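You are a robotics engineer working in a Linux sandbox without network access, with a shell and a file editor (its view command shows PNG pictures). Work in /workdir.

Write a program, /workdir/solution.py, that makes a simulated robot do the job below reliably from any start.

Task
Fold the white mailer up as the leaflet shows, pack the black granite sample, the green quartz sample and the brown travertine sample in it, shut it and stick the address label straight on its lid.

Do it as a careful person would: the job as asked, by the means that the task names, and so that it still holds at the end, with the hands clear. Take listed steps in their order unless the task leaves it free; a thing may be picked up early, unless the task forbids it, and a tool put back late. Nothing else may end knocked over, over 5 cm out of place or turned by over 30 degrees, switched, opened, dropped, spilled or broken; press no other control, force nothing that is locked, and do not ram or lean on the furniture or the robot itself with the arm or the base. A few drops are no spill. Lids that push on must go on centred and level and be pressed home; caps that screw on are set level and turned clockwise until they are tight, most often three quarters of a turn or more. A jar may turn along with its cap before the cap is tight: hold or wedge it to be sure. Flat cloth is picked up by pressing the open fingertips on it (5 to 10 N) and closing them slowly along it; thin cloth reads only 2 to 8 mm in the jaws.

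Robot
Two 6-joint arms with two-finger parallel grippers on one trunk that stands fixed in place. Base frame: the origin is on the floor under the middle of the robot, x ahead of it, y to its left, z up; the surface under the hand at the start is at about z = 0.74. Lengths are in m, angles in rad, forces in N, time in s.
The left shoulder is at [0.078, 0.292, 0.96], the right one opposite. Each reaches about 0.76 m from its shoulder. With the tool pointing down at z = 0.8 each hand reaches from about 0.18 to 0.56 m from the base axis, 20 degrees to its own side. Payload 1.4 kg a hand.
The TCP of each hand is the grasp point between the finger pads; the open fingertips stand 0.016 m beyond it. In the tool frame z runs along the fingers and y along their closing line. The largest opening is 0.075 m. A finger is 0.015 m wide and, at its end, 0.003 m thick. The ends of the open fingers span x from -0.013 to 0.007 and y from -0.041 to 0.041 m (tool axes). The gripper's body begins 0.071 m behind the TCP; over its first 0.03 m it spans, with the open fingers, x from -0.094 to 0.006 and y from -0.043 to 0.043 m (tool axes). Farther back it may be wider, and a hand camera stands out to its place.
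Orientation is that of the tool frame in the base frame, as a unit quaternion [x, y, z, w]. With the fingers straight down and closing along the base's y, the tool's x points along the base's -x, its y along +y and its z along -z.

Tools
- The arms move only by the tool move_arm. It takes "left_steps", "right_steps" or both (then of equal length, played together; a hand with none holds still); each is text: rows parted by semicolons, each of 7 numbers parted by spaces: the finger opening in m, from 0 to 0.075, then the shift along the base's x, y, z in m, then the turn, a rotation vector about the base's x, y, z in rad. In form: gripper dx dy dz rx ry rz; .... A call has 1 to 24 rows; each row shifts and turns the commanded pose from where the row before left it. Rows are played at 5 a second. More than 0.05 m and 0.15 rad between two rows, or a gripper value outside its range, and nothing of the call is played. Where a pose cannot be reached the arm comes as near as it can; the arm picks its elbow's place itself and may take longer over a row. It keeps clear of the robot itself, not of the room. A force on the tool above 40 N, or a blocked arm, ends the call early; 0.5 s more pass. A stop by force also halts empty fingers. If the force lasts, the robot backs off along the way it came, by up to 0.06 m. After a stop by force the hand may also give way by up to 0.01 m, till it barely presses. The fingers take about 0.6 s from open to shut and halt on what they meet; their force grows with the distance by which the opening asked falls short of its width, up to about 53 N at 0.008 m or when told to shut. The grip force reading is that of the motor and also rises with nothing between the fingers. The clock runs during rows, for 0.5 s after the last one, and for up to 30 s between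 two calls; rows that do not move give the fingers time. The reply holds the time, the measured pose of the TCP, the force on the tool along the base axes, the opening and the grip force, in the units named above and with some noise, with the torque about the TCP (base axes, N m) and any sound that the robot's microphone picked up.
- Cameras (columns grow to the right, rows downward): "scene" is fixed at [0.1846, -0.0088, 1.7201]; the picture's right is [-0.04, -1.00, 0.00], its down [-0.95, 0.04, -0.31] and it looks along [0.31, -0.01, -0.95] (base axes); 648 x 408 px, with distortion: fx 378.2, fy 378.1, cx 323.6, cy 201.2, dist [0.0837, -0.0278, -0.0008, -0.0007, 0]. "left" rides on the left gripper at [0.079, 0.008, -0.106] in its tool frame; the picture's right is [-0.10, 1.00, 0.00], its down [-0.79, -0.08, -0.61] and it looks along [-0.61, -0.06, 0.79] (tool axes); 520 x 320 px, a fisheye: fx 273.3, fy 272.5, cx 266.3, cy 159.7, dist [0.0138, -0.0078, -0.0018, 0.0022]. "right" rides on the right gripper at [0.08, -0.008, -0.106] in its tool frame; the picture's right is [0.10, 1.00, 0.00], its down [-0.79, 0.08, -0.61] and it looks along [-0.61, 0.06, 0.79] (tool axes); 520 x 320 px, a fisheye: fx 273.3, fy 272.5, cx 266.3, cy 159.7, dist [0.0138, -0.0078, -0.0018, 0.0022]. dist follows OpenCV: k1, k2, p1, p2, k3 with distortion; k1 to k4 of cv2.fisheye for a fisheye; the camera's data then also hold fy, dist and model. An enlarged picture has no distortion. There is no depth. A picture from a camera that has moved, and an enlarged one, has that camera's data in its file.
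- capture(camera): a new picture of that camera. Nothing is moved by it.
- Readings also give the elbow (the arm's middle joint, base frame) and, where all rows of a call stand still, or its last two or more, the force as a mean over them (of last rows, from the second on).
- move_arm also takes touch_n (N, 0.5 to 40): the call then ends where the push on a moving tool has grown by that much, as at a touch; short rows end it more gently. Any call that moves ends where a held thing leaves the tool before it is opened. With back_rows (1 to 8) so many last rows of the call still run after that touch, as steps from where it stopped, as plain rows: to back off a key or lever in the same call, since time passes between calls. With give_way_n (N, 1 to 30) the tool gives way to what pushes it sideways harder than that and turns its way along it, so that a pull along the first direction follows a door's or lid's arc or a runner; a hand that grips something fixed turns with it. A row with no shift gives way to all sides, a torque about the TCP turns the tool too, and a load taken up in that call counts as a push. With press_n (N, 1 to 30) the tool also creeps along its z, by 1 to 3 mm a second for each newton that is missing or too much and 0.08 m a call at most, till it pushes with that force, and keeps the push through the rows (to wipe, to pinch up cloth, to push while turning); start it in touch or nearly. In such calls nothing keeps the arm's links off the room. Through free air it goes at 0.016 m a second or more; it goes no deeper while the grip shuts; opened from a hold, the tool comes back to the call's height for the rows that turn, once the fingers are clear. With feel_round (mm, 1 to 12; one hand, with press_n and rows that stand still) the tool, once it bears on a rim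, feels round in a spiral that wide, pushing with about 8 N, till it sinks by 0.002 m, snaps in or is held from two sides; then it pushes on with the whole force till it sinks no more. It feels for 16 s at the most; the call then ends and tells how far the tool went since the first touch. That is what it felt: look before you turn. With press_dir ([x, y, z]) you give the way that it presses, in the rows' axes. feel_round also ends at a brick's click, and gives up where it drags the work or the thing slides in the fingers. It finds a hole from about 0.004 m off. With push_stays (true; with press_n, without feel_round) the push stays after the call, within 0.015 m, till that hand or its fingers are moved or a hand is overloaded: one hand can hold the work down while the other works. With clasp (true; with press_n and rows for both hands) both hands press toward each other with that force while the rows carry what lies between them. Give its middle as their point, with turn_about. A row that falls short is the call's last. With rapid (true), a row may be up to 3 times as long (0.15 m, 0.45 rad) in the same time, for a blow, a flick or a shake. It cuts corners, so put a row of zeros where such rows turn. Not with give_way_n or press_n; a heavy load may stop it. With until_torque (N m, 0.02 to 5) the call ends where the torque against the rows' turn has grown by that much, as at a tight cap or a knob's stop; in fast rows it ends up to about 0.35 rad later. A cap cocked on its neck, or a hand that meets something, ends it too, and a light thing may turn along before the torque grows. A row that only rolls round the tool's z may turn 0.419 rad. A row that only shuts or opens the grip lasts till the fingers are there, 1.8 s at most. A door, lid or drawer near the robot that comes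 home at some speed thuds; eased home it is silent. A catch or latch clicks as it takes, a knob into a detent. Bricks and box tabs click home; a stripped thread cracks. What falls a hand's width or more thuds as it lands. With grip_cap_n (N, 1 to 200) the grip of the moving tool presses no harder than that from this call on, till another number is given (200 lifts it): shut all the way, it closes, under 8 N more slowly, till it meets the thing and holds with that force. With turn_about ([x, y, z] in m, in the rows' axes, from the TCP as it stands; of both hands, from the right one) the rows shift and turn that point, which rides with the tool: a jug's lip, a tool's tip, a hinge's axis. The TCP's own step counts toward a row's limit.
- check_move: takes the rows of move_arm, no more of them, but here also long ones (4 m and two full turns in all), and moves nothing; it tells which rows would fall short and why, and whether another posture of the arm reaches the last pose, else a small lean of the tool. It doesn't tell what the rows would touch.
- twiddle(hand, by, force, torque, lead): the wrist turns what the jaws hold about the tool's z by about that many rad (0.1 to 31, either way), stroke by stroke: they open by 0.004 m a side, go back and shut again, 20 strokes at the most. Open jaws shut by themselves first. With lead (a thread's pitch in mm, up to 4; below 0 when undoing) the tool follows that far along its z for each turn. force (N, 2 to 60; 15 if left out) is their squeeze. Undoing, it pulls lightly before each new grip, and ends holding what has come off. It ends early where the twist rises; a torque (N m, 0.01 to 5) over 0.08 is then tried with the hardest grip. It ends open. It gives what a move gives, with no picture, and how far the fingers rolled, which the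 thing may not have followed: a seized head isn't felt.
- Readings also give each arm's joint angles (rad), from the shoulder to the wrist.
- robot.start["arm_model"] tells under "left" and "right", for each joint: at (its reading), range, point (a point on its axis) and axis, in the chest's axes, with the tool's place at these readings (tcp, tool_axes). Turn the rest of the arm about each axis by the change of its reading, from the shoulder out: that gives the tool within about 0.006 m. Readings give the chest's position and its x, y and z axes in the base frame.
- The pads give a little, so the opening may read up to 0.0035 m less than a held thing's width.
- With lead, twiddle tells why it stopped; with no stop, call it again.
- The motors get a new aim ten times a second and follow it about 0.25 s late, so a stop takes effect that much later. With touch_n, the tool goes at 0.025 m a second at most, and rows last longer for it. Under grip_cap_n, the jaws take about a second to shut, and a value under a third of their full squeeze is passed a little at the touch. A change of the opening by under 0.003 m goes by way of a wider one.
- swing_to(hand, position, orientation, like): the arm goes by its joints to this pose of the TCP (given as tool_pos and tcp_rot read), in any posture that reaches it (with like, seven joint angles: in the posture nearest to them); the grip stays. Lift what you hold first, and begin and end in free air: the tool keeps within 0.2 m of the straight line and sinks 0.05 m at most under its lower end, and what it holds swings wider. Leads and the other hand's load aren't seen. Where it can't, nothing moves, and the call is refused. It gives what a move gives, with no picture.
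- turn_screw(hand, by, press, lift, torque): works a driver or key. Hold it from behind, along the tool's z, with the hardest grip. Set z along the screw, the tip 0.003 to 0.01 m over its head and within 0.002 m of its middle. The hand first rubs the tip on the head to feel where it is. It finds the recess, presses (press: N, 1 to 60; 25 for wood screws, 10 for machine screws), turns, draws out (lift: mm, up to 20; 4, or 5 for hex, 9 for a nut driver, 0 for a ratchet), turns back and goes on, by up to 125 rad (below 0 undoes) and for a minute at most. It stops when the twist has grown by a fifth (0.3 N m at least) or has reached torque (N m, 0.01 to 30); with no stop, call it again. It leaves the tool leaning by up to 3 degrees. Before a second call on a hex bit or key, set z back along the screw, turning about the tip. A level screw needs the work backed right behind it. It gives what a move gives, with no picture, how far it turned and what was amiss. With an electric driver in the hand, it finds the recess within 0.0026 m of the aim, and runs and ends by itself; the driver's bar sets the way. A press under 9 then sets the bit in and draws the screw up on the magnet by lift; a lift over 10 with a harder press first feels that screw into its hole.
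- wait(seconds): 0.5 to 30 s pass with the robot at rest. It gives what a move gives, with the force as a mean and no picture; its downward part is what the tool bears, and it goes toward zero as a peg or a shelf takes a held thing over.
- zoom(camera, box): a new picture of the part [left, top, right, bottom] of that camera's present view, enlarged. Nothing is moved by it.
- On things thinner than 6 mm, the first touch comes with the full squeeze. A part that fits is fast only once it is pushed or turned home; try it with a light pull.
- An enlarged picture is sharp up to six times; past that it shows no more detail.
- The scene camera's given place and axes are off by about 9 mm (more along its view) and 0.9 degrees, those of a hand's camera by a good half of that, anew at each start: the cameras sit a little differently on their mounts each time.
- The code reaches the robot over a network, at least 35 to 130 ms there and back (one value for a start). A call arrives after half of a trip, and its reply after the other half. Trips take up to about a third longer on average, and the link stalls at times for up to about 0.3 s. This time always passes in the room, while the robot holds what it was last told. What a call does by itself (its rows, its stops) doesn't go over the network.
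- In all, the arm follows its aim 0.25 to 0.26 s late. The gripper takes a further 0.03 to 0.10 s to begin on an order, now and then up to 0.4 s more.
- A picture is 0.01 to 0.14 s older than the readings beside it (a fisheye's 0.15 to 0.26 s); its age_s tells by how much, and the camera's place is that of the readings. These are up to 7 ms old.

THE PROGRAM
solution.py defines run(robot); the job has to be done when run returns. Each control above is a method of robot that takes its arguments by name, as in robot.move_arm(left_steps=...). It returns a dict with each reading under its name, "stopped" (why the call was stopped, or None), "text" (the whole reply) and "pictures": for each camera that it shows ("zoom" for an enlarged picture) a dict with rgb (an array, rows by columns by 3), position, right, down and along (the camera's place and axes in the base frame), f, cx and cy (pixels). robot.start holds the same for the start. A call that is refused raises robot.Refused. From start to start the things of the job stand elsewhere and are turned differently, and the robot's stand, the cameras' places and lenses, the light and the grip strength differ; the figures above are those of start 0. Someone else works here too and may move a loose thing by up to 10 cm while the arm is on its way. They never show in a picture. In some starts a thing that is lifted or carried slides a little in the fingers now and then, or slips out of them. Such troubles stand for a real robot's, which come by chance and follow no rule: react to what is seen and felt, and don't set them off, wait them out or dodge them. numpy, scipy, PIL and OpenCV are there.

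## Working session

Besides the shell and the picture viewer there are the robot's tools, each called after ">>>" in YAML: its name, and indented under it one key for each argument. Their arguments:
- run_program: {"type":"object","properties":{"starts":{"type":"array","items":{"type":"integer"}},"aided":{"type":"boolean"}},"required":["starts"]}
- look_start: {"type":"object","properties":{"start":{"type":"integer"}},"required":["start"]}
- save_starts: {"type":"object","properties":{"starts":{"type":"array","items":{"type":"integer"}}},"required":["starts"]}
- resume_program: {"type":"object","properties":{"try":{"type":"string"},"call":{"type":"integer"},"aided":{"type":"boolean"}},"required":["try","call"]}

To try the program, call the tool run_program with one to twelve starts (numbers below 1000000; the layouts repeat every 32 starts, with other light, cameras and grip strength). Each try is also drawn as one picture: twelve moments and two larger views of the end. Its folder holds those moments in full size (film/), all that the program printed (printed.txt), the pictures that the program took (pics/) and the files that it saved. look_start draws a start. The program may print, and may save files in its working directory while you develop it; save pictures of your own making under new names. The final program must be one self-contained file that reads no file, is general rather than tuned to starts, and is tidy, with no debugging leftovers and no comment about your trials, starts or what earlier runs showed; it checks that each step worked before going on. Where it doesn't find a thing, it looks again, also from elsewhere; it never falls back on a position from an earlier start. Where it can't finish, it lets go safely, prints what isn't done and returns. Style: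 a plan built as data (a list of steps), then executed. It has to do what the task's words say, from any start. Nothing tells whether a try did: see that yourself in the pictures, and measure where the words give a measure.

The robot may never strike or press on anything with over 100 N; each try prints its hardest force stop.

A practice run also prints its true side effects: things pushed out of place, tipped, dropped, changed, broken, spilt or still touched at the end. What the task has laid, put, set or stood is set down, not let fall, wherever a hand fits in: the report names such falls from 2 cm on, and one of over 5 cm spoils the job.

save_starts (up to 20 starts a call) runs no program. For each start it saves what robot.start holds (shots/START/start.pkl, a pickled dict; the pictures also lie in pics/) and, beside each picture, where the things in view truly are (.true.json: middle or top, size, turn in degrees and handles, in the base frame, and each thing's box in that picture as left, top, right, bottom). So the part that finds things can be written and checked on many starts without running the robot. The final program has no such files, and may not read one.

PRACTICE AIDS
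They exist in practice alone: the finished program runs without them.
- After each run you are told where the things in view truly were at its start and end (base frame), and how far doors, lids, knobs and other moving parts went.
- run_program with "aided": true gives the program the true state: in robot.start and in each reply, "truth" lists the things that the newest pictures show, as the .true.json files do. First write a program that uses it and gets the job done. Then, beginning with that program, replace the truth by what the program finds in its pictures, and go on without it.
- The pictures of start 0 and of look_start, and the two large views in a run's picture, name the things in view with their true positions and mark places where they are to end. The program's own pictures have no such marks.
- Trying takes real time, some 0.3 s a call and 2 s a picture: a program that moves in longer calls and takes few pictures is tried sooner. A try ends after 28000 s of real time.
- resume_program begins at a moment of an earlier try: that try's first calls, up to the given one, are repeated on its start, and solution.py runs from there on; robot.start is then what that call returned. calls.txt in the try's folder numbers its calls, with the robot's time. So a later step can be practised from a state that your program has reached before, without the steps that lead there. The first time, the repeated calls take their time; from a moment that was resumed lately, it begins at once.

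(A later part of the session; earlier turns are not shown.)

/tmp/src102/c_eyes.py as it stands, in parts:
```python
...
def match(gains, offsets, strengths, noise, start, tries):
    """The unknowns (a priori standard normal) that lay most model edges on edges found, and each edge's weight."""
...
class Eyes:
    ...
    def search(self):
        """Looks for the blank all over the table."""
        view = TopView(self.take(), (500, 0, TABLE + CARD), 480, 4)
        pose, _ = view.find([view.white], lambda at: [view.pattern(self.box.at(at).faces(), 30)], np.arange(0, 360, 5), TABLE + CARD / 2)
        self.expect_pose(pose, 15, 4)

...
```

```bash
cd /workdir; cat src/b_arms.py
```

```text
# ---------------------------------------------------------------- the arms

SHOULDER = {L: np.array([60.0, 300, 960]), R: np.array([60.0, -300, 960])}
UPPER_ARM, FOREARM, WRIST_LINK = 264.0, np.array([245.0, 60.0]), 74.0
WRIST = np.array([-44.0, 0, -182.3])
JOINT_MIDDLE, JOINT_SWAY = np.array([0, 15, 88.5, 0, 0, 0]), np.array([170, 103, 86.5, 88, 88, 118])
CHEST_X, CHEST_Z = 168.0, 875.0
CAMERA_RADIUS = 22

# Balls that cover a finger (y from its inner face), the rest of the hand and the arm's links.
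FINGER_BALLS = np.array([(0, 1, -5, 6), (-2, 3, -16, 8), (-14, 3, -16, 7), (-4, 5, -30, 10), (-26, 5, -30, 10), (-8, 9, -46, 14),
                         (-42, 9, -46, 14), (-10, 13, -62, 16), (-44, 13, -62, 16), (-78, 13, -64, 16)], float)
HAND_BALLS = np.array([(x, y, -92, 24) for x in (-18, -44, -70) for y in (-22, 22)]
                      + [(20, 0, -135, 15), (52, 0, -135, 15), (86, 0, -131, CAMERA_RADIUS), (-44, 0, -130, 36), (-44, 0, -160, 36)], float)
LINK_RADII = np.array([35, 35, 34, 36] + [41] * 6 + [43] * 2, float)
RADII = np.r_[FINGER_BALLS[:, 3], FINGER_BALLS[:, 3], HAND_BALLS[:, 3], LINK_RADII]
FINGERS = 2 * len(FINGER_BALLS)
HAND_PARTS = (np.r_[:10], np.r_[10:20], np.r_[7:10, 17:26])
GUARD = np.where(np.arange(len(RADII)) >= len(RADII) - len(LINK_RADII) - 2, 12.0, 0.0)


class Trouble(Exception):
    """A step did not work out."""


def joints_for(hand, T):
    """The arm's joint angles (rad) for hand poses, and how many degrees they keep from their ends."""
    wrist = T[..., :3, :3] @ WRIST + T[..., :3, 3] - SHOULDER[hand]
    swing = np.arctan2(wrist[..., 1], wrist[..., 0])
    out = np.stack([np.cos(swing), np.sin(swing), 0 * swing], -1)
    x, z = T[..., :3, 0], T[..., :3, 2]
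    sideways = np.arcsin(np.clip(np.sum(z * np.cross(UP, out), -1), -1, 1))
    pitch = np.arctan2(-z[..., 2], np.sum(z * out, -1))
    top = np.sin(pitch)[..., None] * out + np.cos(pitch)[..., None] * UP
    roll = np.arctan2(np.sum(np.cross(x, top) * z, -1), -np.sum(x * top, -1))
    radius = np.sum(wrist * out, -1)
    far, high = radius - 20 - WRIST_LINK * np.cos(pitch), wrist[..., 2] + WRIST_LINK * np.sin(pitch)
    span, lower = np.hypot(far, high), np.linalg.norm(FOREARM)
    lift = np.arctan2(far, high) - np.arccos(np.clip((UPPER_ARM ** 2 + span ** 2 - lower ** 2) / (2 * UPPER_ARM * span), -1, 1))
    slope = np.arctan2(UPPER_ARM * np.cos(lift) - high, far - UPPER_ARM * np.sin(lift)) + np.arctan2(FOREARM[1], FOREARM[0])
    q = np.stack([swing, lift, slope - lift + np.pi / 2, pitch - slope, sideways, roll], -1)
    spare = (JOINT_SWAY - np.abs(np.degrees(q) - JOINT_MIDDLE)).min(-1)
    return q, np.minimum(spare, np.minimum(UPPER_ARM + lower - 8 - span, radius - 110) / 2)


def arm_at(hand, q):
    """The hand's poses for joint angles, and the middles of the balls that cover the links."""
    q = np.moveaxis(q, -1, 0)[..., None]
    out = np.cos(q[0]) * EX + np.sin(q[0]) * EY

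    def axes(slope):
        return np.cos(slope) * out - np.sin(slope) * UP, np.sin(slope) * out + np.cos(slope) * UP

    slope = q[1] + q[2] - np.pi / 2
    along, top = axes(slope + q[3])
    shoulder = SHOULDER[hand] + 20 * out
    elbow = shoulder + UPPER_ARM * axes(q[1])[1]
    knuckle = elbow + FOREARM[0] * axes(slope)[0] + FOREARM[1] * axes(slope)[1]
    wrist = knuckle + WRIST_LINK * along
    z = np.cos(q[4]) * along + np.sin(q[4]) * np.cross(UP, out)
    x = np.sin(q[5]) * np.cross(top, z) - np.cos(q[5]) * top
    T = np.zeros(x.shape[:-1] + (4, 4))
    T[..., :3, :] = np.stack([x, np.cross(z, x), z, wrist - WRIST[0] * x - WRIST[2] * z], -1)
    T[..., 3, 3] = 1
    links = [wrist, wrist + 40 * top, (wrist + knuckle) / 2, knuckle] + [elbow + (knuckle - elbow) * t for t in np.arange(6) / 6]
    return T, np.stack(links + [shoulder + (elbow - shoulder) * t for t in (0.4, 0.7)], -2)


def within_reach(hand, T):
    """A pose with the same place of the fingertips, leaning otherwise where a joint would be near its end."""
    for _ in range(12):
        q = np.clip(np.degrees(joints_for(hand, T)[0]) - JOINT_MIDDLE, 5 - JOINT_SWAY, JOINT_SWAY - 5) + JOINT_MIDDLE
        near = arm_at(hand, np.radians(q))[0]
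        T = shift((T - near)[:3, 3]) @ near
    return T


def joints_moved(hand, T, offsets):
    q = joints_for(hand, T)[0]
    return arm_at(hand, q + np.radians(offsets))[0] @ inverse(arm_at(hand, q)[0]) @ T


def truly(hand, T, errors):
    """Where a hand is that reads as T, given the errors of the arm's joints and of its foot."""
    return nudge(errors[6:], SHOULDER[hand]) @ joints_moved(hand, T, errors[:6])


def as_read(hand, T, errors):
    return joints_moved(hand, inverse(nudge(errors[6:], SHOULDER[hand])) @ T, -errors[:6])


def balls_at(hand, q, gap):
    T, links = arm_at(hand, q)
    finger = FINGER_BALLS[:, :3] + (0, gap / 2, 0)
    local = np.vstack([finger, finger * (1, -1, 1), HAND_BALLS[:, :3]])
    return np.concatenate([local @ np.swapaxes(T[..., :3, :3], -1, -2) + T[..., None, :3, 3], links], -2)


def before_chest(points, radii):
    """How far the middles of balls keep from the chest, which the larger ones may overlap a little."""
    return np.maximum(points[..., 0] - CHEST_X, points[..., 2] - CHEST_Z) + np.where(radii == CAMERA_RADIUS, -3, radii / 3)


class Room:
    """What an arm has to keep clear of: the table, the chest, points on things and the other arm."""

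    def __init__(self, points, other=None, bulk=0, floor=TABLE):
        self.tree = cKDTree(points)
        self.other, self.floor = other, floor
        self.radii = RADII + bulk * np.isin(np.arange(len(RADII)), (0, len(FINGER_BALLS)))

    def clearance(self, balls):
        """The free space round each ball."""
        fixed = np.minimum(balls[..., 2] - self.floor, before_chest(balls, RADII))
        free = np.minimum(fixed, self.tree.query(balls, distance_upper_bound=90)[0])
        if self.other is not None:
            squares = (balls ** 2).sum(-1)[..., None] + (self.other ** 2).sum(-1) - 2 * balls @ self.other.T
            free = np.minimum(free, (np.sqrt(np.abs(squares)) - RADII - GUARD).min(-1) - GUARD)
        return free - self.radii

    def route(self, hand, start, goal, gap):
        """Joint angles to go through, bent away from all that is near the straight way."""
        def ways(bends, count):
            t = np.linspace(0, 1, count)[:, None]
            shapes = np.stack([np.interp(t[:, 0], np.linspace(0, 1, 5), row) for row in np.eye(5)[1:4]], 1)
            q = start + t * (goal - start) + shapes @ bends
            limit = np.maximum(np.radians(JOINT_SWAY - 4), np.abs(start + t * (goal - start) - np.radians(JOINT_MIDDLE)))
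            return np.radians(JOINT_MIDDLE) + np.clip(q - np.radians(JOINT_MIDDLE), -limit, limit)

        def judge(bends, count):
            balls = balls_at(hand, ways(bends, count), gap)
            free = self.clearance(balls).min(-1)
            steps = np.linalg.norm(np.diff(balls[..., :-len(LINK_RADII), :], axis=-3), axis=-1).max(-1)
            danger = np.exp(np.minimum((24 - np.minimum(free[..., 1:], free[..., :-1] + steps) + steps / 4) / 5, 12))
            return (steps * (1 + danger)).sum(-1), free, steps.sum(-1)

        rng = np.random.default_rng(0)
        best = np.zeros((3, 6))
        count = int(np.clip(judge(best, 12)[2] / 12, 8, 48))
        cost, free, _ = judge(best, count)
        wanted = min(22, free[0] - 3, free[-1] - 3)
        straight = free.min() >= wanted and (np.mean(free > 20) > 0.6 or count < 12)
        for _ in range(0 if straight else 4):
            for spread in (0.1, 0.3, 0.15, 0.5, 0.2, 0.1, 0.35, 0.15, 0.08, 0.1, 0.05, 0.05):
                noise = (rng.normal(size=(40, 1, 6)) * [[0.7], [1], [0.7]] + rng.normal(size=(40, 3, 6)) / 2) * [0.5, 0.7, 0.7, 1, 1, 1]
                tries = best * rng.uniform(0.6, 1.05, (40, 1, 1)) + spread * noise
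                costs, frees, _ = judge(tries, count)
                if costs.min() < cost:
                    best, cost, free = tries[costs.argmin()], costs.min(), frees[costs.argmin()]
            if free.min() > min(wanted, 6):
                break
        if free.min() < min(wanted, 4) - 3:
            raise Trouble("the %s hand has no free way" % hand)
        return ways(best, 13 if best.any() else 2 + int(np.abs(goal - start).max() / 0.25))[1:]


class Arms:
    """Moves the hands through poses and keeps track of what they were last told."""

    def __init__(self, robot):
        self.robot = robot
        self.reply = robot.start
        self.heard = ""
        self.carrying = None
        self.errors = {hand: np.zeros(12) for hand in SIDE}
        self.aim = {hand: self.pose(hand) for hand in SIDE}
        self.gap = {hand: min(WIDE, self.opening(hand)) for hand in SIDE}

    def pose(self, hand):
        T = shift(1000 * np.array(self.reply[hand + "_tool_pos"]))
        T[:3, :3] = Rotation.from_quat(self.reply[hand + "_tcp_rot"]).as_matrix()
        return truly(hand, T @ shift(0, 0, TIP), self.errors[hand])

    def correct(self, hand, errors):
        self.aim[hand] = truly(hand, as_read(hand, self.aim[hand], self.errors[hand]), errors)
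        self.errors[hand] = errors.copy()

    def opening(self, hand):
        return 1000 * self.reply[hand + "_opening"]

    def force(self, hand):
        return np.array(self.reply[hand + "_wrist_force"])

    def spare(self, hand, poses):
        """How far the joints keep from their ends in these poses."""
        first = joints_for(hand, poses)[1]
        return np.where(first < -8, first, joints_for(hand, as_read(hand, poses, self.errors[hand]))[1])

    def balls(self, hand):
        return balls_at(hand, joints_for(hand, self.pose(hand))[0], self.gap[hand])

    def _rows(self, paths, gaps, step):
        """The rows of move_arm for these poses, and for each row the number of the pose it leads to."""
        rows, leads_to = {hand: [] for hand in paths}, []
        for i in range(len(next(iter(paths.values())))):
            legs = {}
            for hand, poses in paths.items():
                a, b = (as_read(hand, T, self.errors[hand]) @ shift(0, 0, -TIP) for T in (poses[i - 1] if i else self.aim[hand], poses[i]))
                legs[hand] = np.r_[(b - a)[:3, 3] / 1000, np.radians(rotvec(b @ inverse(a)))]
            size = max(max(np.linalg.norm(leg[:3]) * 1000, np.linalg.norm(leg[3:]) * 220) for leg in legs.values())
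            count = max(1, int(np.ceil(size / step)))
            leads_to += [i] * count
            for hand, leg in legs.items():
                rows[hand] += [" ".join("%.6f" % x for x in (gaps[hand][i] / 1000, *leg / count))] * count
        return rows, leads_to

    def move(self, paths, gaps=None, step=30, **options):
        """Runs the hands through their lists of poses; True where a touch ended it."""
        gaps = {hand: np.broadcast_to((gaps or {}).get(hand, self.gap[hand]), len(poses)) for hand, poses in paths.items()}
        rows, leads_to = self._rows(paths, gaps, step)
        self.gap.update({hand: gaps[hand][-1] for hand in paths})
        fell_short = False
        for first in range(0, len(leads_to), 24):
            self.reply = self.robot.move_arm(**{hand + "_steps": ";".join(rows[hand][first:first + 24]) for hand in rows}, **options)
            self.heard += self.reply["text"]
            why = self.reply["stopped"]
            misses = re.findall(r"short by ([\d.]+) m and ([\d.]+) rad", self.reply["text"])
            fell_short = fell_short or bool(misses)
            out_of_reach = any(float(far) > 0.02 or float(angle) > 0.2 for far, angle in misses)
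            if why or out_of_reach:
                self.unload(*paths)
                if why and "left the tool" in why and not self.carrying:
                    row = re.search(r"row (\d+)", why)
                    rest = leads_to[min(first + (int(row.group(1)) if row else 1), len(leads_to)) - 1]
                    return self.move({hand: paths[hand][rest:] for hand in paths}, {hand: gaps[hand][rest:] for hand in paths}, step, **options)
                if out_of_reach or "touch_n" not in options:
                    raise Trouble(why or "a pose is out of reach")
                return True
        self.aim.update({hand: self.pose(hand) if fell_short else poses[-1] for hand, poses in paths.items()})
        return False

    def follow(self, paths, gaps=None, slack=15, step=10, **options):
        """Like move, but makes up for what the soft joints fall short, by `slack` at most; tells what is missing in the end."""
        lead = {hand: np.zeros((2, 3)) for hand in paths}
        paths = {hand: [within_reach(hand, T) for T in poses] for hand, poses in paths.items()}
        for i in range(len(next(iter(paths.values())))):
            for _ in range(3):
                self.move({hand: [poses[i]] for hand, poses in paths.items()}, gaps and {hand: gaps[hand][i] for hand in gaps}, step, **options)
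                most = 0
                for hand, poses in paths.items():
                    now = self.pose(hand)
                    wish = lead[hand] + [(poses[i] - now)[:3, 3], 3 * rotvec(poses[i] @ inverse(now))]
                    more = wish * np.minimum(1, slack / (np.linalg.norm(wish, axis=1, keepdims=True) + 1e-9)) - lead[hand]
                    lead[hand] += more
                    self.aim[hand] = shift(-more[0]) @ turn(more[1] + 1e-9, -np.linalg.norm(more[1]) / 3, poses[i][:3, 3]) @ self.aim[hand]
                    most = max(most, np.linalg.norm(more[0]))
                if most < 2.5:
                    break
        return max(np.linalg.norm((poses[-1] - self.pose(hand))[:3, 3]) for hand, poses in paths.items())

    def go(self, hand, *poses, gap=None, **options):
        return self.move({hand: poses}, None if gap is None else {hand: gap}, **options)

    def back_off(self, hand, distance, **options):
        self.go(hand, self.aim[hand] @ shift(0, 0, -distance), **options)

    def lift(self, hand, height, **options):
        return self.go(hand, shift(0, 0, height) @ self.aim[hand], **options)

    def travel(self, hand, T, things, gap=None, bulk=0):
        """Goes through free air, round the things and the other arm."""
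        gap = self.gap[hand] if gap is None else gap
        T = within_reach(hand, T)
        if self.spare(hand, T) < -4:
            raise Trouble("the %s hand cannot take a pose" % hand)
        self.unload(hand)
        start, goal = joints_for(hand, np.array([self.aim[hand], T]))[0]
        way = Room(things, self.balls(OTHER[hand]), bulk).route(hand, start, goal, max(gap, self.gap[hand]))
        self.go(hand, *arm_at(hand, way)[0], gap=gap)

    def jaws(self, hand, gap, **options):
        self.go(hand, *[self.aim[hand]] * 3, gap=gap, **options)

    def settle(self, goals):
        """Makes up for what the soft joints fall short of the goals."""
        self.unload(*goals)
        self.move({hand: [T] for hand, T in goals.items()})

    def unload(self, *hands):
        """Takes the places of hands that bear nothing as what they were told."""
        self.aim.update({hand: self.pose(hand) for hand in hands})

    def touch(self, hand, depth, force=7):
        """Lowers a hand till it meets something."""
        return self.lift(hand, -depth, touch_n=force)

    def land(self, hand, level):
        """Lowers a hand onto something hard at about that level; the joints' friction may feel like a touch on the way."""
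        for _ in range(5):
            before = self.pose(hand)[2, 3]
            if not self.touch(hand, before - level + 14, 6):
                return False
            if self.pose(hand)[2, 3] < level + 3.5 or self.pose(hand)[2, 3] > before - 1.5:
                break
        return True

    def press(self, hand, force, drag=np.zeros(3)):
        """Lets a hand that touches something bear down on it from now on."""
        self.go(hand, *[shift(drag * min(row / 4, 1)) @ self.aim[hand] for row in range(8)], press_n=force, press_dir=[0, 0, -1], push_stays=True)
        self.unload(hand)

    def grip(self, hand, least, most, what):
        """Shuts the jaws and makes sure that they hold something of about that thickness."""
        self.jaws(hand, 0, grip_cap_n=200)
        if not least < self.opening(hand) < most:
            raise Trouble("the %s hand has missed %s" % (hand, what))

    def wait(self, seconds):
        self.reply = self.robot.wait(seconds=seconds)
        self.heard += self.reply["text"]
```

```bash
cd /workdir; python3 dev/bx.py 102 48 205 213; echo; python3 dev/bx.py 102 48 532 572; sed -n 866,884p runs/102_start48/log.txt | cut -c1-220
```

```text
205 R(17 -1 72) d(0 0 0 0) F(3 0 -1) g0 | P=356 33 742 -111 0 0
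207 look r 0.97  (356 33 -111) err (-2 -0 0)  0.3s
208 R(17 -1 72) d(1 0 0 0) F(1 -1 0) g0 |
209 R(16 -2 16) d(0 0 3 0) F(-1 1 1) g0 |
210 R(17 -1 12) d(0 -1 -1 0) F(-2 0 -1) g0 |
211 R(17 -1 4) d(0 0 0 0) F(1 -1 2) g0 |
212 R(18 3 4) d(0 0 0 0) F(0 0 3) g0 | P=355 35 742 -111 0 0
212 TROUBLE stopped in row 4 (right hand): the force on the tool passed its limit at 40 N (the readings are from after the fold_ends:189 take_up:108 hold_
212 L(-196 -16 64) d(-1 1 -17 1) F(0 1 -1) g0 R(18 3 4) d(0 0 0 0) F(0 0 3) g0 |

532 == 51 lock_side right cpu122 wall1508
533 L(-15 -8 92) d(-1 2 -8 1) F(0 0 -1) g0 | front=71 back=65 LBE=84 LFE=81 RO=49 RBE=82 RFE=81 P=392 126 742 -89 0 0
534 L(-83 -7 92) d(0 0 1 1) F(-1 -2 0) g36 |
536 look l 0.83  (392 126 -88) err (-6 -3 0)  0.4s
537 L(-84 -7 92) d(0 0 0 0) F(0 1 0) g36 |
538 L(-84 -9 32) d(-1 0 0 1) F(1 0 2) g36 |
539 L(-83 -9 28) d(0 0 -1 0) F(-1 -1 1) g36 |
540 L(-83 -7 20) d(0 0 0 0) F(0 2 -2) g36 | front=77
541 L(-83 12 22) d(-2 14 2 3) F(-5 0 11) g36.4 | front=89
542 R(83 42 114) d(-1 -1 0 0) F(4 -5 -1) g32.1 | LFE=83 P=392 124 742 -88 0 0
544 look r 0.83  (392 124 -88) err (-5 -2 0) front:-5? LFE:+8 0.3s
545 R(84 45 114) d(0 1 1 0) F(5 -4 0) g32.1 |
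546 R(85 46 54) d(1 1 1 0) F(4 -3 -1) g32.1 | RO=46 RFE=87
547 R(79 47 54) d(1 1 1 0) F(2 -1 0) g1.9 | RBE=90
548 L(-83 16 24) d(2 4 0 1) F(-4 -3 17) g36.4 |
549 R(80 25 50) d(1 3 2 1) F(0 0 2) g1.9 | back=86
550 look  0.78  (393 123 -88) err (-6 -2 0) front:-5? LFE:+7 0.2s
551 L(-80 16 22) d(6 -1 0 2) F(0 -1 8) g2.2 | LBE=88 LFE=87 RBE=92 P=394 120 742 -87 0 0
552 R(77 24 50) d(1 4 2 0) F(1 -1 1) g22.1 | RBE=83
553 R(75 -13 140) d(0 3 -2 0) F(0 0 -2) g22.1 | front=91
555 look r 0.76  (394 120 -87) err (-6 -2 0) front:-7 LFE:+6 0.4s
556 R(292 -36 110) d(1 -1 0 1) F(-1 -3 0) g74.8 |
558 look r 0.68  (394 120 -87) err (-6 -1 0) front:-8 LFE:+5 0.4s
559 R(292 -34 108) d(0 -1 0 0) F(0 1 1) g74.8 |
560 R(259 -10 52) d(0 -2 -1 0) F(0 -2 0) g74.8 |
561 R(259 -7 54) d(-1 2 1 0) F(-1 -2 0) g74.8 |
562 R(61 -8 70) d(1 2 3 0) F(4 -3 1) g74.8 | RO=90 RT=68 RI=19 RBE=90 RFE=90
563 R(61 -7 58) d(-2 3 6 1) F(4 -3 1) g74.8 | RT=70 RI=36
564 R(61 -7 44) d(-4 3 5 1) F(3 -2 2) g57.8 | RO=88 RT=89
565 R(65 -6 36) d(-4 3 4 1) F(3 -3 3) g41.7 | RT=98 RI=43
566 R(72 -6 32) d(-3 4 5 1) F(-3 2 2) g31 | RO=90 RI=57
567 R(73 -7 28) d(-4 3 4 1) F(1 0 3) g26.7 | RI=63
568 R(74 -5 28) d(-2 -3 3 1) F(2 -2 3) g24.4 | RI=66
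569 R(78 -6 28) d(-5 -2 4 1) F(4 -4 4) g17.8 | RT=80 RI=90 P=396 122 742 -85 0 0
570 R(82 -5 30) d(0 0 0 0) F(0 -1 0) g8.5 | front=89 RT=78 RI=102
570 TROUBLE stopped in row 2 (left hand): the force on the tool passed its limit at 40 N (the readings are from after the  lock_side:352 jaws:274 go:254 m
570 L(-79 16 26) d(4 0 2 1) F(1 1 4) g2.1 R(82 -5 30) d(0 0 0 0) F(0 -1 0) g8.5 |
572 R(81 -5 30) d(-1 0 0 0) F(2 0 0) g35.5 | RI=100
[570 863s]     R (398 40 771) d (0 0 0 0 -0 -0) F (-1 0 -0) g8.5
[570 863s]   T  (397 122 742) (-86 0 0) front=89 back=87? LBE=88 LFE=86 RO=90 RT=78 RI=102 RBE=90 RFE=90
[570 863s] TROUBLE stopped in row 2 (left hand): the force on the tool passed its limit at 40 N (the readings are from after the  lock_side:352 jaws:274 go:254 move:63 move:229
[570 863s]     L (407 202 767) d (0 -4 2 -1 0 -0) F (1 -1 4) g2.1
[570 863s]     R (398 40 771) d (0 0 0 0 -0 -0) F (-1 0 -0) g8.5
[570 863s]   T  (397 122 742) (-86 0 0) front=89 back=87? LBE=88 LFE=86 RO=90 RT=78 RI=102 RBE=90 RFE=90
[572 865s]     R (398 41 771) d (0 1 0 -0 0 -0) F (0 -2 -0) g35.5
[572 865s]   T  (397 122 742) (-86 0 0) front=89 back=87? LBE=87 LFE=86 RO=90 RT=79 RI=100 RBE=90 RFE=90
[573 866s]     R (385 40 851) d (0 1 -1 -0 0 -0) F (1 -0 -1) g35.5
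[573 866s]   T  (397 122 742) (-86 0 0) front=89? back=87 LBE=87 LFE=86 RO=90 RT=80 RI=100 RBE=90? RFE=90
[574 869s]     L (408 203 767) d (1 0 1 0 -0 0) F (-0 1 -1) g16.1
[574 869s]   T  (396 122 742) (-86 0 0) front=89? back=82 LBE=84 LFE=81 RO=90 RT=80 RI=100 RBE=90? RFE=90
[575 870s]     L (385 201 839) d (-3 -1 -3 -0 1 -0) F (1 1 -2) g16.1
[575 870s]   T  (396 122 742) (-86 0 0) front=89? back=82? LBE=84 LFE=81 RO=90 RT=80 RI=100 RBE=90 RFE=90
[576 877s]     R (279 -440 921) d (-1 0 1 0 0 -0) F (-3 2 1) g35.5
[576 877s]   T  (396 122 742) (-86 0 0) front=89 back=82 LBE=84 LFE=81 RO=90? RT=80? RI=100? RBE=90? RFE=90?
[577 880s]     L (278 440 920) d (-2 -0 0 0 0 0) F (-1 -1 -1) g16.1
[577 880s]   T  (396 122 742) (-86 0 0) front=89 back=82? LBE=84 LFE=81 RO=90? RT=80? RI=100? RBE=90? RFE=90?
[578 880s] look  0.84  (396 122 -86) front=89 back=82 LBE=84 LFE=81 RO=90 RT=80 RI=100 RBE=90 RFE=90 | err (-5 -2 0) RT:-11? RI:-33? RBE:-5? 2.4s
```

```bash
cd /workdir; python3 dev/bx.py 102 55 312 372;
```

```text
312 L(-226 -18 2) d(0 0 0 0) F(0 -1 2) g60.2 | front=85 back=86 flap=2 LBE=89 LFE=94 RO=90 RT=90 RI=90 RBE=90 RFE=90 P=388 19 742 -82 0 0
313 L(-207 -19 26) d(-15 -1 -2 4) F(-5 3 -1) g60.8 | LO=3 LT=8 LI=8 P=388 17 742 -82 0 0
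314 L(-205 0 22) d(-17 1 -1 5) F(-7 0 1) g60.8 | LT=12 LI=12
315 L(-193 -4 50) d(-5 0 -6 3) F(-3 -1 1) g60.5 | LO=5 P=390 15 742 -83 0 0
316 L(-63 -15 126) d(-1 0 -1 1) F(0 -1 1) g60.2 | LT=6 LI=5
318 L(-158 -17 98) d(2 -1 -1 1) F(0 -2 1) g60.2 | LO=44
319 L(-199 -33 138) d(1 -1 -2 0) F(0 0 -3) g60.2 |
321 look l 0.84  (389 16 -82) err (1 0 -0)  1.6s
322 == 62 lock_side left cpu46 wall1168
323 L(-291 -29 108) d(1 0 1 0) F(0 0 -1) g74.9 |
325 look l 0.72  (389 16 -82) err (1 0 0)  0.3s
326 L(-292 -29 108) d(0 0 0 0) F(-1 1 0) g74.9 |
327 L(-259 -2 52) d(0 0 0 0) F(-1 0 0) g74.9 |
328 L(-259 -2 52) d(0 0 0 0) F(0 1 0) g74.9 |
329 L(-58 -3 66) d(0 1 0 0) F(-2 -2 2) g74.9 | LO=90 LT=77 LI=11 LBE=91
330 L(-59 -1 52) d(2 3 2 1) F(-2 -3 2) g74.9 | LT=94 LI=13
331 L(-57 1 42) d(6 4 3 1) F(1 1 2) g58.2 | LT=96 LI=28 LBE=89 LFE=89
332 L(-64 1 36) d(5 3 3 2) F(-1 0 1) g42.6 | LI=46
333 L(-70 0 30) d(4 5 4 1) F(0 2 1) g32.3 | LI=58
334 L(-74 -1 28) d(1 4 4 1) F(0 -1 3) g24 | LI=68
335     SHORT left hand out of reach, approached as far as the arm can: row 3 (row 3: the arm would meet the other arm; short by 0.003 m and 0.035 rad)
335 L(-74 1 26) d(0 0 0 0) F(1 0 4) g24.3 |
337     SHORT left hand out of reach, approached as far as the arm can: row 1 (row 1: the arm would meet the other arm; short by 0.004 m and 0.035 rad)
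337 L(-81 1 26) d(0 0 0 0) F(0 1 1) g14.4 | LT=70 LI=108
337     SHORT left hand out of reach, approached as far as the arm can: row 1 (row 1: the arm would meet the other arm; short by 0.004 m and 0.035 rad)
337 L(-81 1 26) d(0 0 0 0) F(0 1 1) g14.4 |
338 L(-81 1 26) d(0 0 0 0) F(0 0 1) g8.3 | LT=68 LI=112
339 L(-81 1 26) d(0 0 0 0) F(0 1 0) g8.3 |
340 L(-81 1 26) d(0 0 0 0) F(0 0 0) g9 |
341     SHORT left hand out of reach, approached as far as the arm can: row 1 (row 1: the arm would meet the other arm; short by 0.016 m and 0.0 rad)
341 L(-81 1 26) d(0 0 0 0) F(0 0 0) g9 |
342     SHORT left hand out of reach, approached as far as the arm can: row 1 (row 1: the arm would meet the robot's body; short by 0.0 m and 0.0 rad)
342 L(-81 1 26) d(0 0 0 0) F(-1 1 -1) g9 |
343     heard: click, click
343 R(75 5 12) d(0 0 0 0) F(1 -1 0) g33.6 | LT=81 LI=99 P=391 13 742 -83 0 0
343 TROUBLE stopped in row 3 (left hand): the arm was blocked (hand on something outside); the commanded pose is now the m lock_side:368 release:80 jaws:2
343 L(-81 4 16) d(0 3 -10 1) F(-1 -1 6) g9.3 R(75 5 12) d(0 0 0 0) F(1 -1 0) g33.6 |
345 L(-81 2 12) d(0 -2 -3 0) F(-1 0 1) g36.5 |
346 L(-81 -11 92) d(0 -3 -5 1) F(0 1 -1) g36.5 |
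347     SHORT right hand out of reach, approached as far as the arm can: row 5 (row 5: the arm would meet the other arm; short by 0.013 m and 0.0 rad)
347 R(76 -5 64) d(0 0 0 0) F(0 1 -1) g33.6 |
348 L(-439 -58 180) d(-2 0 1 1) F(0 2 0) g36.5 |
350 R(437 -166 180) d(1 0 2 1) F(-1 -2 -1) g33.6 |
351 look  0.73  (391 13 -83) err (1 1 -0) LT:-11 LI:+10 0.1s
351 == 60 spread_ears left cpu48 wall1255
351 == 61 raise_side left cpu48 wall1255
351 == 62 lock_side left cpu48 wall1255
352 L(-81 -31 88) d(0 1 -1 1) F(-1 -1 0) g30.1 |
354 look l 0.67  (391 13 -83) err (2 2 -0) LT:-11 LI:+10 0.4s
355 L(-81 -31 88) d(0 0 0 0) F(-2 -2 0) g30.1 |
356 L(-76 6 26) d(1 -1 1 0) F(0 -1 0) g30.1 |
357 L(-83 7 26) d(1 0 1 1) F(2 2 -2) g14.1 | P=392 11 742 -83 0 0
358 L(-81 8 26) d(1 0 0 0) F(0 0 0) g8.6 | P=391 13 742 -83 0 0
359 L(-81 8 26) d(1 0 0 0) F(1 1 -1) g8.6 |
360 L(-81 8 26) d(1 0 0 0) F(0 0 0) g9.3 |
361 L(-81 7 24) d(0 0 0 0) F(1 1 -1) g9.3 |
362 L(-82 10 10) d(2 5 -14 1) F(-2 -5 22) g9.3 | LT=83 P=394 11 742 -83 0 0
363 L(-78 11 10) d(3 0 -1 1) F(1 -3 17) g16.3 | LT=90 LI=90
364 L(-81 10 10) d(2 0 -1 0) F(-1 -2 18) g8.6 |
365 L(-81 10 10) d(2 0 -1 1) F(0 0 19) g9.3 |
366 L(-81 10 10) d(2 0 -1 0) F(-2 -2 20) g9.3 |
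367 L(-79 10 10) d(2 1 0 0) F(0 -4 19) g16.3 | LT=94 LI=86
368 L(-81 12 10) d(1 1 0 0) F(-3 -5 19) g8.6 | P=393 9 742 -84 0 0
369 L(-81 12 10) d(1 1 0 0) F(-2 -4 18) g9 |
370 L(-81 12 10) d(1 2 0 0) F(-3 -5 20) g9 |
371 L(-79 10 10) d(2 1 0 1) F(0 -3 18) g16 |
372 L(-82 11 10) d(0 1 0 0) F(-2 -4 20) g8.6 |
```

```bash
cd /workdir; cat src/h_stones.py; grep -n "SIDE_SEAT\|SIDE_GRIP" src/e_ways.py; grep -c "meet the other arm" runs/102_start*/log.txt runs/099_start*/log.txt
```

```text
# ---------------------------------------------------------------- moving the samples

PACKING = [(hand, 30, 3) for hand in SIDE]
OVER_BOX, IN_BOX = shift(0, -8, 115), shift(0, 2, CARD / 2)
ANY_WAY = [(hand, *lean) for hand in SIDE for lean in ((30, 3), (15, 2), (0, 0), (-15, 0), (40, 5), (46, 10), (50, 14))]


def raised(points):
    return points[points[:, 2] > TABLE + 2 * CARD]


def over(poses):
    return up(50, behind(25, poses))


def grip_ease(job, box, hand, name, poses, gap):
    """How well a hand can come down to these poses at a sample, beside a mailer; a pose counts the less for having failed."""
    failures = sum(np.linalg.norm((poses - T)[:, :3] * (100, 100, 100, 1), axis=(1, 2)) < 25 for one, T in job.spoilt if one == hand)
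    poses, room = np.array([poses, over(poses)]), Room(raised(np.vstack([box.points(), job.table.points([name])])), floor=0)
    balls = balls_at(hand, joints_for(hand, poses)[0], gap)
    free = np.minimum(room.clearance(balls) + 4, before_chest(balls, RADII) - RADII - 8 * (RADII < 20)).min(-1)
    ease = np.minimum(job.arms.spare(hand, poses), free).min(0)
    return np.where(failures, np.minimum(ease, 4 - 3 * failures), ease)


def stone_hold(job, name, ways, box=None):
    """The best of some ways (hand, lean, shortfall) to grip a sample: its ease, the hand, the turn from the sample, the grip and the width."""
    options = []
    for hand in sorted({way[0] for way in ways}):
        grips = [(yaw + skew, stone_grip(lean, short), STONE[yaw // 90 % 2], (abs(lean - 30) + abs(skew) / 2) / 10) for yaw in (0, 90, 180, 270)
                 for one, lean, short in ways if one == hand for skew in ((0, -9, 9, -18, 18) if lean > 45 else (0,))]
        poses = np.array([job.table.stones[name] @ turn(UP, yaw) @ grip for yaw, grip, _, _ in grips])
        options += [(min(ease, 9) + ease / 50 - (width - STONE[0]) / 5 - cost, ease, hand, yaw, grip, width)
                    for ease, (yaw, grip, width, cost) in zip(grip_ease(job, box or job.box, hand, name, poses, 72), grips)]
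    return max(options, key=lambda option: option[0])[1:]


def find_stone(job, name):
    """Makes sure where a sample lies, if need be by looking all over the table."""
    if name not in job.table.stones or not job.table.see_stone(name, "scene"):
        job.rest(L, R)
        job.look()
        find_stones(job)


def pick_stone(job, name, ways):
    """Lifts a sample; returns the hand, the turn from the sample, the grip and the width."""
    arms, table = job.arms, job.table
    for _ in range(4):
        ease, hand, yaw, grip, width = stone_hold(job, name, ways)
        require(ease > -5, "the %s cannot be gripped" % name)
        before = table.stones[name]
        job.spoilt.append((hand, before @ turn(UP, yaw) @ grip))
        job.rest(OTHER[hand])
        job.travel(hand, over(before @ turn(UP, yaw) @ grip), min(WIDE, width + 25))
        if not table.see_stone(name, hand):
            job.rest(hand)
            find_stone(job, name)
        elif apart(table.stones[name], before) < 45:
            break
    else:
        raise Trouble("the %s does not stay in place" % name)
    T = table.stones[name] @ turn(UP, yaw) @ grip
    for aside in (0, 5, -5):
        arms.go(hand, up(28, T @ shift(0, aside, 0)))
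        arms.settle({hand: up(24, T @ shift(0, aside, 0))})
        arms.land(hand, T[2, 3])
        if (arms.pose(hand) - T)[2, 3] < STONE[2] - 5:
            break
    else:
        raise Trouble("a finger comes down on the %s" % name)
    arms.lift(hand, 2)
    arms.grip(hand, width - 5, width + 4, "the " + name)
    arms.carrying, job.put_down = hand, lambda: (job.travel(hand, over(T), without=[name]), set_stone(job, hand, T, width))
    arms.go(hand, up(25, arms.aim[hand]), within_reach(hand, over(arms.aim[hand])))
    job.spoilt.pop()
    return hand, yaw, grip, width


def set_stone(job, hand, T, width):
    """Lowers the sample from above a pose till it bears on something, and lets go."""
    arms = job.arms
    above = arms.aim[hand]
    if arms.go(hand, up(18, T), touch_n=12):
        arms.go(hand, above)
        raise Trouble("the sample has met something on its way down")
    arms.settle({hand: up(16, T)})
    require(arms.land(hand, T[2, 3]) or arms.touch(hand, 18, 6), "the sample does not come to rest")
    arms.carrying = None
    arms.jaws(hand, min(WIDE, width + 11))
    arms.go(hand, up(24, arms.aim[hand]), above)


def daring(way):
    return max(way[2] / 5, (way[1] - 30) / 2.5)


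def parking(job, name, needed=(NOTHING, np.zeros(1)), ways=ANY_WAY):
    """Where a sample would be clear of the balls that the work needs, and easy to take again.

    Returns how good that is, the way to grip it, the spot for that grip and the sample's pose there.
    """
    spots = np.mgrid[215:680:12, -460:480:12].reshape(2, -1).T
    spots = spots[job.table.room(spots) > 30]
    spots = spots[cKDTree(job.things(without=[name])[:, :2]).query(spots)[0] > 50]
    free = np.concatenate([over_stones(*needed, part) for part in np.array_split(spots, 40)])
    merit = np.minimum(np.min([free - 2, free / 2 + 2, job.table.room(spots) / 2 - 13], 0), 11)
    far = np.linalg.norm(spots - job.table.stones[name][:2, 3], axis=1)
    options = [(-99, None, None, job.table.stones[name])]
    for way in ways:
        ease, hand, yaw, grip, width = stone_hold(job, name, [way])
        if ease > -5:
            poses = np.array([lying(*spot, np.degrees(np.arctan2(*(spot - SHOULDER[hand][:2])[::-1])) - 90, TABLE) for spot in spots])
            now = np.minimum(ease, grip_ease(job, job.box, hand, name, poses @ grip, 72))
            later = grip_ease(job, BOXED.at(job.places["sides"]), hand, name, poses @ stone_grip(), 72)
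            scores = np.min([now, later, merit], 0) + 5 * np.minimum(now, 0) - far / 200 - daring(way) - (width - STONE[0]) / 5
            options.append((scores.max(), way, poses[scores.argmax()], poses[scores.argmax()] @ turn(UP, -yaw)))
    return max(options, key=lambda option: option[0])


def park_stone(job, name, way, spot, _):
    hand, yaw, grip, width = pick_stone(job, name, [way])
    job.spoilt.append((hand, spot @ grip))
    job.travel(hand, over(spot @ grip), without=[name], bulk=25)
    set_stone(job, hand, spot @ grip, width)
    job.spoilt.pop()
    job.table.stones[name] = spot @ turn(UP, -yaw)


def clearing(job, needed):
    """The moves for samples that lie in the way of the folding, or that the folded mailer would stand before.

    A sample that is hard to grip may go by way of a handier spot.  Also tells how far each is still in the way.
    """
    moves, stones, now = [], job.table.stones, dict(job.table.stones)
    for name in 2 * sorted(STONES, key=lambda name: -stone_hold(job, name, PACKING)[0]):
        free = over_stones(*needed, now[name][None, :2, 3])[0]
        if stones[name] is now[name] and (free < 4 or stone_hold(job, name, ANY_WAY, BOXED.at(job.places["sides"]))[0] < 3):
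            steps = [parking(job, name, needed)]
            if free < 4 and steps[0][0] < 4:
                first = parking(job, name)
                stones[name] = first[-1]
                steps = max(steps, [first, parking(job, name, needed)], key=lambda way: min(step[0] for step in way) - 3 * len(way))
            good = all(way and score + daring(way) > min(0, free / 2) + 1 for score, way, _, _ in steps)
            moves += [(name, *step[1:]) for step in steps if good]
            stones[name] = steps[-1][-1] if good else now[name]
    job.table.stones = now
    return moves, {name: max(0, 2 - over_stones(*needed, pose[None, :2, 3])[0]) for name, pose in stones.items()}


def choose_places(job):
    """Settles the places for the work, round those samples that cannot be laid elsewhere."""
    job.stuck, options = [], []
    for _ in range(3):
        ease, job.carrier, job.slide, job.places, needed = best_places(job)
        job.moves, in_way = clearing(job, needed)
        options.append((min(ease, 4) - sum(in_way.values()), job.carrier, job.slide, job.places, job.moves))
        worst = max(in_way, key=in_way.get)
        if not in_way[worst] or worst in job.stuck:
            break
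        job.stuck.append(worst)
    _, job.carrier, job.slide, job.places, job.moves = max(options, key=lambda option: option[0])


def clear_stones(job):
    for move in job.moves:
        park_stone(job, *move)


def reaching(job, ways, place):
    """Those ways to grip a sample whose hand can lay it in a box at that place."""
    spare = {hand: job.arms.spare(hand, place @ sided(hand, np.array([OVER_BOX, IN_BOX]) @ stone_grip())).min() for hand in SIDE}
    return [way for way in ways if spare[way[0]] >= min(3, max(spare.values()))]


def make_way(job, name):
    """Moves the box if it stands before a sample, or too far from the hand that can take the sample."""
    def ease(place):
        return min(stone_hold(job, name, reaching(job, ANY_WAY, place), BOXED.at(place))[0], 8) - apart(place, job.box.pose) / 100

    def room(poses):
        return tree.query(moved(np.array(poses), BOXED.points()))[0].min()

    tree, here = cKDTree(job.table.points()), job.box.pose
    places = [place for place in grid((360, 390, 425), np.arange(-120, 121, 30), [-90])
              if room([place]) > 25 and room([blend(here, place, share) for share in (0.2, 0.4, 0.6, 0.8)]) > min(15, room([here]) - 3)]
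    best = max([here] + places, key=ease)
    if ease(best) > ease(here) + 1:
        move_box(job, best)


def pack_stone(job, name):
    """Lays a sample in the middle of the mailer, on those that are in it already."""
    job.release()
    find_stone(job, name)
    if stone_hold(job, name, reaching(job, ANY_WAY, job.box.pose))[0] < 0:
        make_way(job, name)
    job.places["sides"], packing = job.box.pose, reaching(job, PACKING, job.box.pose)
    ease = stone_hold(job, name, packing)[0]
    if ease < 3:
        score, *move = parking(job, name, ways=reaching(job, ANY_WAY, job.box.pose))
        if score > np.clip(8 * ease, -90, 0):
            park_stone(job, name, *move)
    hand, _, grip, width = pick_stone(job, name, packing)
    job.approach(hand, OVER_BOX @ grip, 0, without=[name], bulk=22)
    set_stone(job, hand, job.on(hand, up(STONE[2] * len(job.packed), IN_BOX) @ grip), width)
    job.packed.append(name)
    del job.table.stones[name]
106:SIDE_SEAT, SIDE_GRIP = tool((80, 6, 25), 0, -32, 0), tool((80, -12, 45), 0, -32, 0)
runs/102_start36/log.txt:0
runs/102_start42/log.txt:0
runs/102_start44/log.txt:0
runs/102_start47/log.txt:0
runs/102_start48/log.txt:0
runs/102_start49/log.txt:0
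runs/102_start50/log.txt:0
runs/102_start52/log.txt:0
runs/102_start53/log.txt:0
runs/102_start54/log.txt:0
runs/102_start55/log.txt:5
runs/102_start59/log.txt:0
runs/099_start16/log.txt:0
runs/099_start17/log.txt:0
runs/099_start18/log.txt:0
runs/099_start19/log.txt:0
runs/099_start20/log.txt:0
runs/099_start21/log.txt:0
runs/099_start22/log.txt:0
runs/099_start23/log.txt:0
runs/099_start24/log.txt:0
runs/099_start25/log.txt:0
runs/099_start26/log.txt:0
runs/099_start27/log.txt:0
```

```bash
cd /workdir; awk '/^\[37[0-9] |^\[38[0-9] |^\[39[0-9] /' runs/102_start50/log.txt | grep -v "   T " | cut -c1-200 | head -50; grep -h "left the tool" runs/102_start*/log.txt runs/099_start*/log.txt | cut -c1-230
```

```text
[370 626s]     L (382 123 851) d (-3 0 -8 -0 1 0) F (-0 0 -1) g34.6
[371 626s] stone black scene False (276 326) err(5 -2 1)
[372 630s]     L (280 440 922) d (-0 0 2 0 -0 0) F (-2 -1 -1) g34.6
[373 634s]     R (279 -441 920) d (-1 -1 -0 -0 0 -0) F (1 -1 -0) g34.6
[374 634s] look  0.74  (401 50 -90) front=85 back=86 LO=90 LT=92 LI=88 LBE=89 LFE=89 RO=90 RT=89 RI=90 RBE=89 RFE=89 | err (3 -1 0) back:+2? 0.2s
[375 634s] stone black scene True (275 326) err(4 -2 1)
[376 634s] stone green scene True (508 317) err(3 -3 -1)
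[377 634s] stone brown scene True (600 304) err(1 -4 0)
[378 640s]     L (269 339 811) d (1 -0 -1 -0 0 -0) F (1 1 0) g74.5
[379 640s] stone black left True (273 328) err(2 -0 1)
[380 641s]     L (271 330 768) d (-0 0 -0 -0 -0 -0) F (0 1 -0) g74.5
[381 642s]     L (272 330 764) d (1 -0 0 -0 -0 0) F (2 1 -0) g74.5
[382 644s]     L (271 329 742) d (0 0 0 -0 -0 0) F (1 0 0) g74.5
[383 645s]     L (272 329 744) d (1 0 0 0 -0 -0) F (0 0 -1) g74.5
[384 646s]     L (273 330 744) d (2 1 0 0 -0 -0) F (0 -1 -0) g59.8
[385 647s]     L (266 341 815) d (1 1 -1 0 0 0) F (-0 -0 -1) g49.7
[386 648s]     heard: thud
[386 648s]     L (272 339 816) d (0 0 0 0 0 0) F (0 0 0) g0.0
[386 648s] TROUBLE stopped in row 3 (left hand): the held thing left the tool; the commanded pose is now the measured one pack_stone:207 approach:62 travel:44 travel:271 go:254 move:63 move:229
[386 648s]     L (272 339 816) d (0 0 0 0 0 0) F (0 0 0) g0.0
[386 648s]     R (280 -442 920) d (-0 -2 0 -0 0 -0) F (-0 -0 0) g34.6
[388 652s]     L (280 438 919) d (-0 -2 -1 -0 -1 -0) F (-2 -1 -0) g0.0
[389 652s] look  0.74  (401 50 -90) front=85 back=86 LO=90 LT=92 LI=88 LBE=89 LFE=89 RO=90 RT=89 RI=90 RBE=89 RFE=89 | err (3 -1 0) back:+2? 0.2s
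[389 652s] == 70 pack_stone black granite sample cpu64 wall1272
[390 652s] stone black scene False (273 328) err(-43 -203 51)
[391 652s] look  0.73  (401 50 -90) front=85 back=86 LO=90 LT=92 LI=88 LBE=89 LFE=89 RO=90 RT=89 RI=90 RBE=89 RFE=89 | err (3 -1 0) back:+2? 0.2s
[392 652s] stone black scene False (273 328) err(-43 -203 51)
[393 652s] stone green scene True (508 317) err(3 -3 -1)
[394 652s] stone brown scene True (600 304) err(1 -4 0)
[396 658s]     L (300 202 1021) d (0 2 1 0 0 0) F (1 -0 1) g74.9
[399 666s]     L (280 439 921) d (0 -1 1 0 0 0) F (1 0 1) g74.9
[231 326s] TROUBLE stopped in row 3 (left hand): the held thing left the tool; the commanded pose is now the measured one clear_stones:169 park_stone:124 pick_stone:77 go:254 move:63 move:229
[411 704s] TROUBLE stopped in row 3 (left hand): the held thing left the tool; the commanded pose is now the measured one pack_stone:206 pick_stone:77 go:254 move:63 move:229
[386 648s] TROUBLE stopped in row 3 (left hand): the held thing left the tool; the commanded pose is now the measured one pack_stone:207 approach:62 travel:44 travel:271 go:254 move:63 move:229
[97 155s] TROUBLE stopped in row 8 (left hand): the held thing left the tool; the commanded pose is now the measured one clear_stones:169 park_stone:126 travel:44 travel:271 go:254 move:63 move:229
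```

```bash
cd /workdir; for s in "48 22[5-9]|23[01]" "49 40[4-9]|41[01]" "52 9[0-7]"; do set -- $s; echo "-- $1"; grep -E "^\[($2) " runs/102_start$1/log.txt | grep -v "   T " | cut -c1-120; done; grep -n -A6 "def stone_grip" src/e_ways.py; echo; python3 - <<'E'
import re,glob
for f in sorted(glob.glob('/workdir/runs/102_start*/log.txt')+glob.glob('/workdir/runs/099_start*/log.txt')):
    L=[l for l in open(f) if re.match(r'\[\d+ \d+s\]\s+[LR] \(',l)]
    out=[]
    for i,l in enumerate(L[:-3]):
        g=float(l.split(' g')[-1]); g0=float(L[i-1].split(' g')[-1]); z=float(re.search(r'[LR] \((\S+) (\S+) (\S+)\)',l)[3])
        if 40<g<63 and g0>g+8 and z<752 and abs(g-float(L[i+1].split(' g')[-1]))<50:
            out.append('%.0f>%s'%(g,'>'.join('%.0f'%float(L[i+k].split(' g')[-1]) for k in (1,2,3))))
    print(f[14:25],*out)
E
```

```text
-- 48
[225 318s] stone green left True (601 149) err(0 -2 0)
[226 319s]     L (598 151 770) d (-0 1 2 0 -0 -0) F (-4 1 1) g69.9
[227 320s]     L (598 150 764) d (-0 0 -0 0 0 -0) F (-3 1 1) g69.9
[228 322s]     L (598 150 743) d (0 0 0 -0 -0 0) F (0 -1 1) g69.8
[229 323s]     L (599 150 744) d (0 1 -1 -0 0 0) F (-1 -0 -0) g69.9
[230 324s]     L (598 149 745) d (-1 -0 -1 0 0 0) F (-3 0 -1) g44.5
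[231 326s]     L (587 154 816) d (0 0 0 0 -0 -0) F (-0 -0 0) g0.0
[231 326s] TROUBLE stopped in row 3 (left hand): the held thing left the tool; the commanded pose is now the measured on
[231 326s]     L (587 154 816) d (0 0 0 0 -0 -0) F (-0 -0 0) g0.0
[231 326s]     R (278 -440 921) d (-2 -0 1 -0 0 -0) F (0 0 -1) g0.0
-- 49
[404 695s]     L (626 110 755) d (0 0 0 0 -0 0) F (1 1 -1) g75.0
[405 696s]     L (624 116 769) d (-1 1 1 -0 0 -0) F (7 -3 -1) g75.0
[406 697s]     L (626 115 765) d (1 -0 1 -0 0 -0) F (-2 1 1) g75.0
[407 699s]     L (626 115 744) d (0 0 0 -0 -0 0) F (0 0 -1) g75.0
[408 700s]     L (626 115 742) d (0 0 0 0 -0 -0) F (1 -1 0) g75.0
[409 701s]     L (628 114 745) d (2 -1 1 0 -0 0) F (-4 2 -0) g75.0
[410 702s]     L (628 113 745) d (2 -2 1 -0 -0 -0) F (-3 2 0) g59.4
[411 704s]     L (616 112 813) d (0 0 0 -0 0 0) F (2 -1 0) g0.0
[411 704s] TROUBLE stopped in row 3 (left hand): the held thing left the tool; the commanded pose is now the measured on
[411 704s]     L (616 112 813) d (0 0 0 -0 0 0) F (2 -1 0) g0.0
[411 704s]     R (281 -444 923) d (1 -4 3 -0 -0 -0) F (-2 1 0) g33.6
-- 52
[90 145s] stone brown left True (449 271) err(6 0 -2)
[91 147s]     L (445 273 769) d (-1 1 1 -0 -0 1) F (-3 -1 2) g70.3
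[92 147s]     L (446 272 764) d (0 1 0 0 0 -0) F (-2 0 1) g70.3
[93 149s]     L (447 272 743) d (0 0 0 -0 -0 0) F (0 0 1) g70.3
[94 150s]     L (447 271 744) d (-0 -0 -0 -0 -0 -0) F (0 1 -1) g70.3
[95 151s]     L (447 271 744) d (-0 -0 -0 -0 -0 0) F (0 1 0) g44.7
[96 152s]     L (433 273 815) d (-2 0 -1 0 0 0) F (3 0 -3) g44.7
[97 155s]     L (578 272 817) d (0 0 0 -0 0 -0) F (5 0 -0) g0.0
[97 155s] TROUBLE stopped in row 8 (left hand): the held thing left the tool; the commanded pose is now the measured one
[97 155s]     L (578 272 817) d (0 0 0 -0 0 -0) F (5 0 -0) g0.0
[97 155s]     R (280 -440 919) d (-0 0 -1 0 -0 0) F (-0 0 0) g56.5
111:def stone_grip(lean=30, short=3):
112-    """The jaws across a sample whose foot is at the origin."""
113-    return tool((0, -short, 0), 0, -lean, 0)
114-
115-
116-def flap_grip(box, angle):
117-    return box.bent({"lid": 0, "flap": angle}).grip("flap", 42, 268, 215, 1)

099_start16 44>44>44>44 44>44>44>44 60>60>60>60
099_start17 44>44>44>44 44>44>44>44 44>44>44>44 44>44>44>44 44>44>44>44
099_start18 44>44>44>44 60>60>60>60 60>60>60>60 60>60>60>60 44>44>44>44 60>60>60>60
099_start19 45>45>45>45 60>60>60>60 45>45>45>45 59>59>59>59
099_start20
099_start21 44>44>44>44 45>45>45>45
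099_start22 45>45>45>45 45>45>45>45 45>45>45>45 45>45>45>45 59>59>59>59
099_start23
099_start24 44>44>44>44 44>44>44>44 45>45>45>45 44>44>44>44 60>60>60>60
099_start25 44>44>44>44 60>60>60>60 59>59>59>59
099_start26 44>44>44>44 44>44>44>44 44>44>44>44 44>44>44>44 45>45>44>44
099_start27 45>45>45>45 44>44>44>44 44>44>44>44 45>45>45>45 44>44>44>44 44>44>44>44 45>45>45>45
102_start36 44>44>44>44 44>44>44>44 44>44>44>44 44>44>44>44 44>44>44>44
102_start42 44>44>44>44 44>44>44>44 44>44>44>44 44>44>44>44 45>45>45>45 44>44>44>44
102_start44 60>60>60>60 44>44>44>44 45>45>45>45
102_start47 45>45>45>45 59>59>59>59 44>44>44>44 44>44>44>44 44>44>44>44 59>59>59>59
102_start48 44>44>44>44 44>44>44>44 44>0>0>0 44>44>44>44 44>44>44>44 44>44>44>44
102_start49 44>44>44>44 44>44>44>44 44>44>44>44 44>44>44>44 44>44>44>44 44>44>44>44
102_start50 45>45>45>45 60>60>59>59 60>50>0>0
102_start52 44>44>44>44 44>44>44>44 45>45>0>0 44>44>44>44 60>60>60>60 60>60>60>60 45>45>45>45
102_start53 44>44>44>44 44>44>44>44
102_start54 45>45>45>45 45>45>45>45 44>44>44>44 44>44>44>44 60>60>60>60
102_start55 44>44>44>44 44>44>44>44
102_start59 44>44>44>44 44>44>44>44 44>44>44>44 44>44>44>44
```

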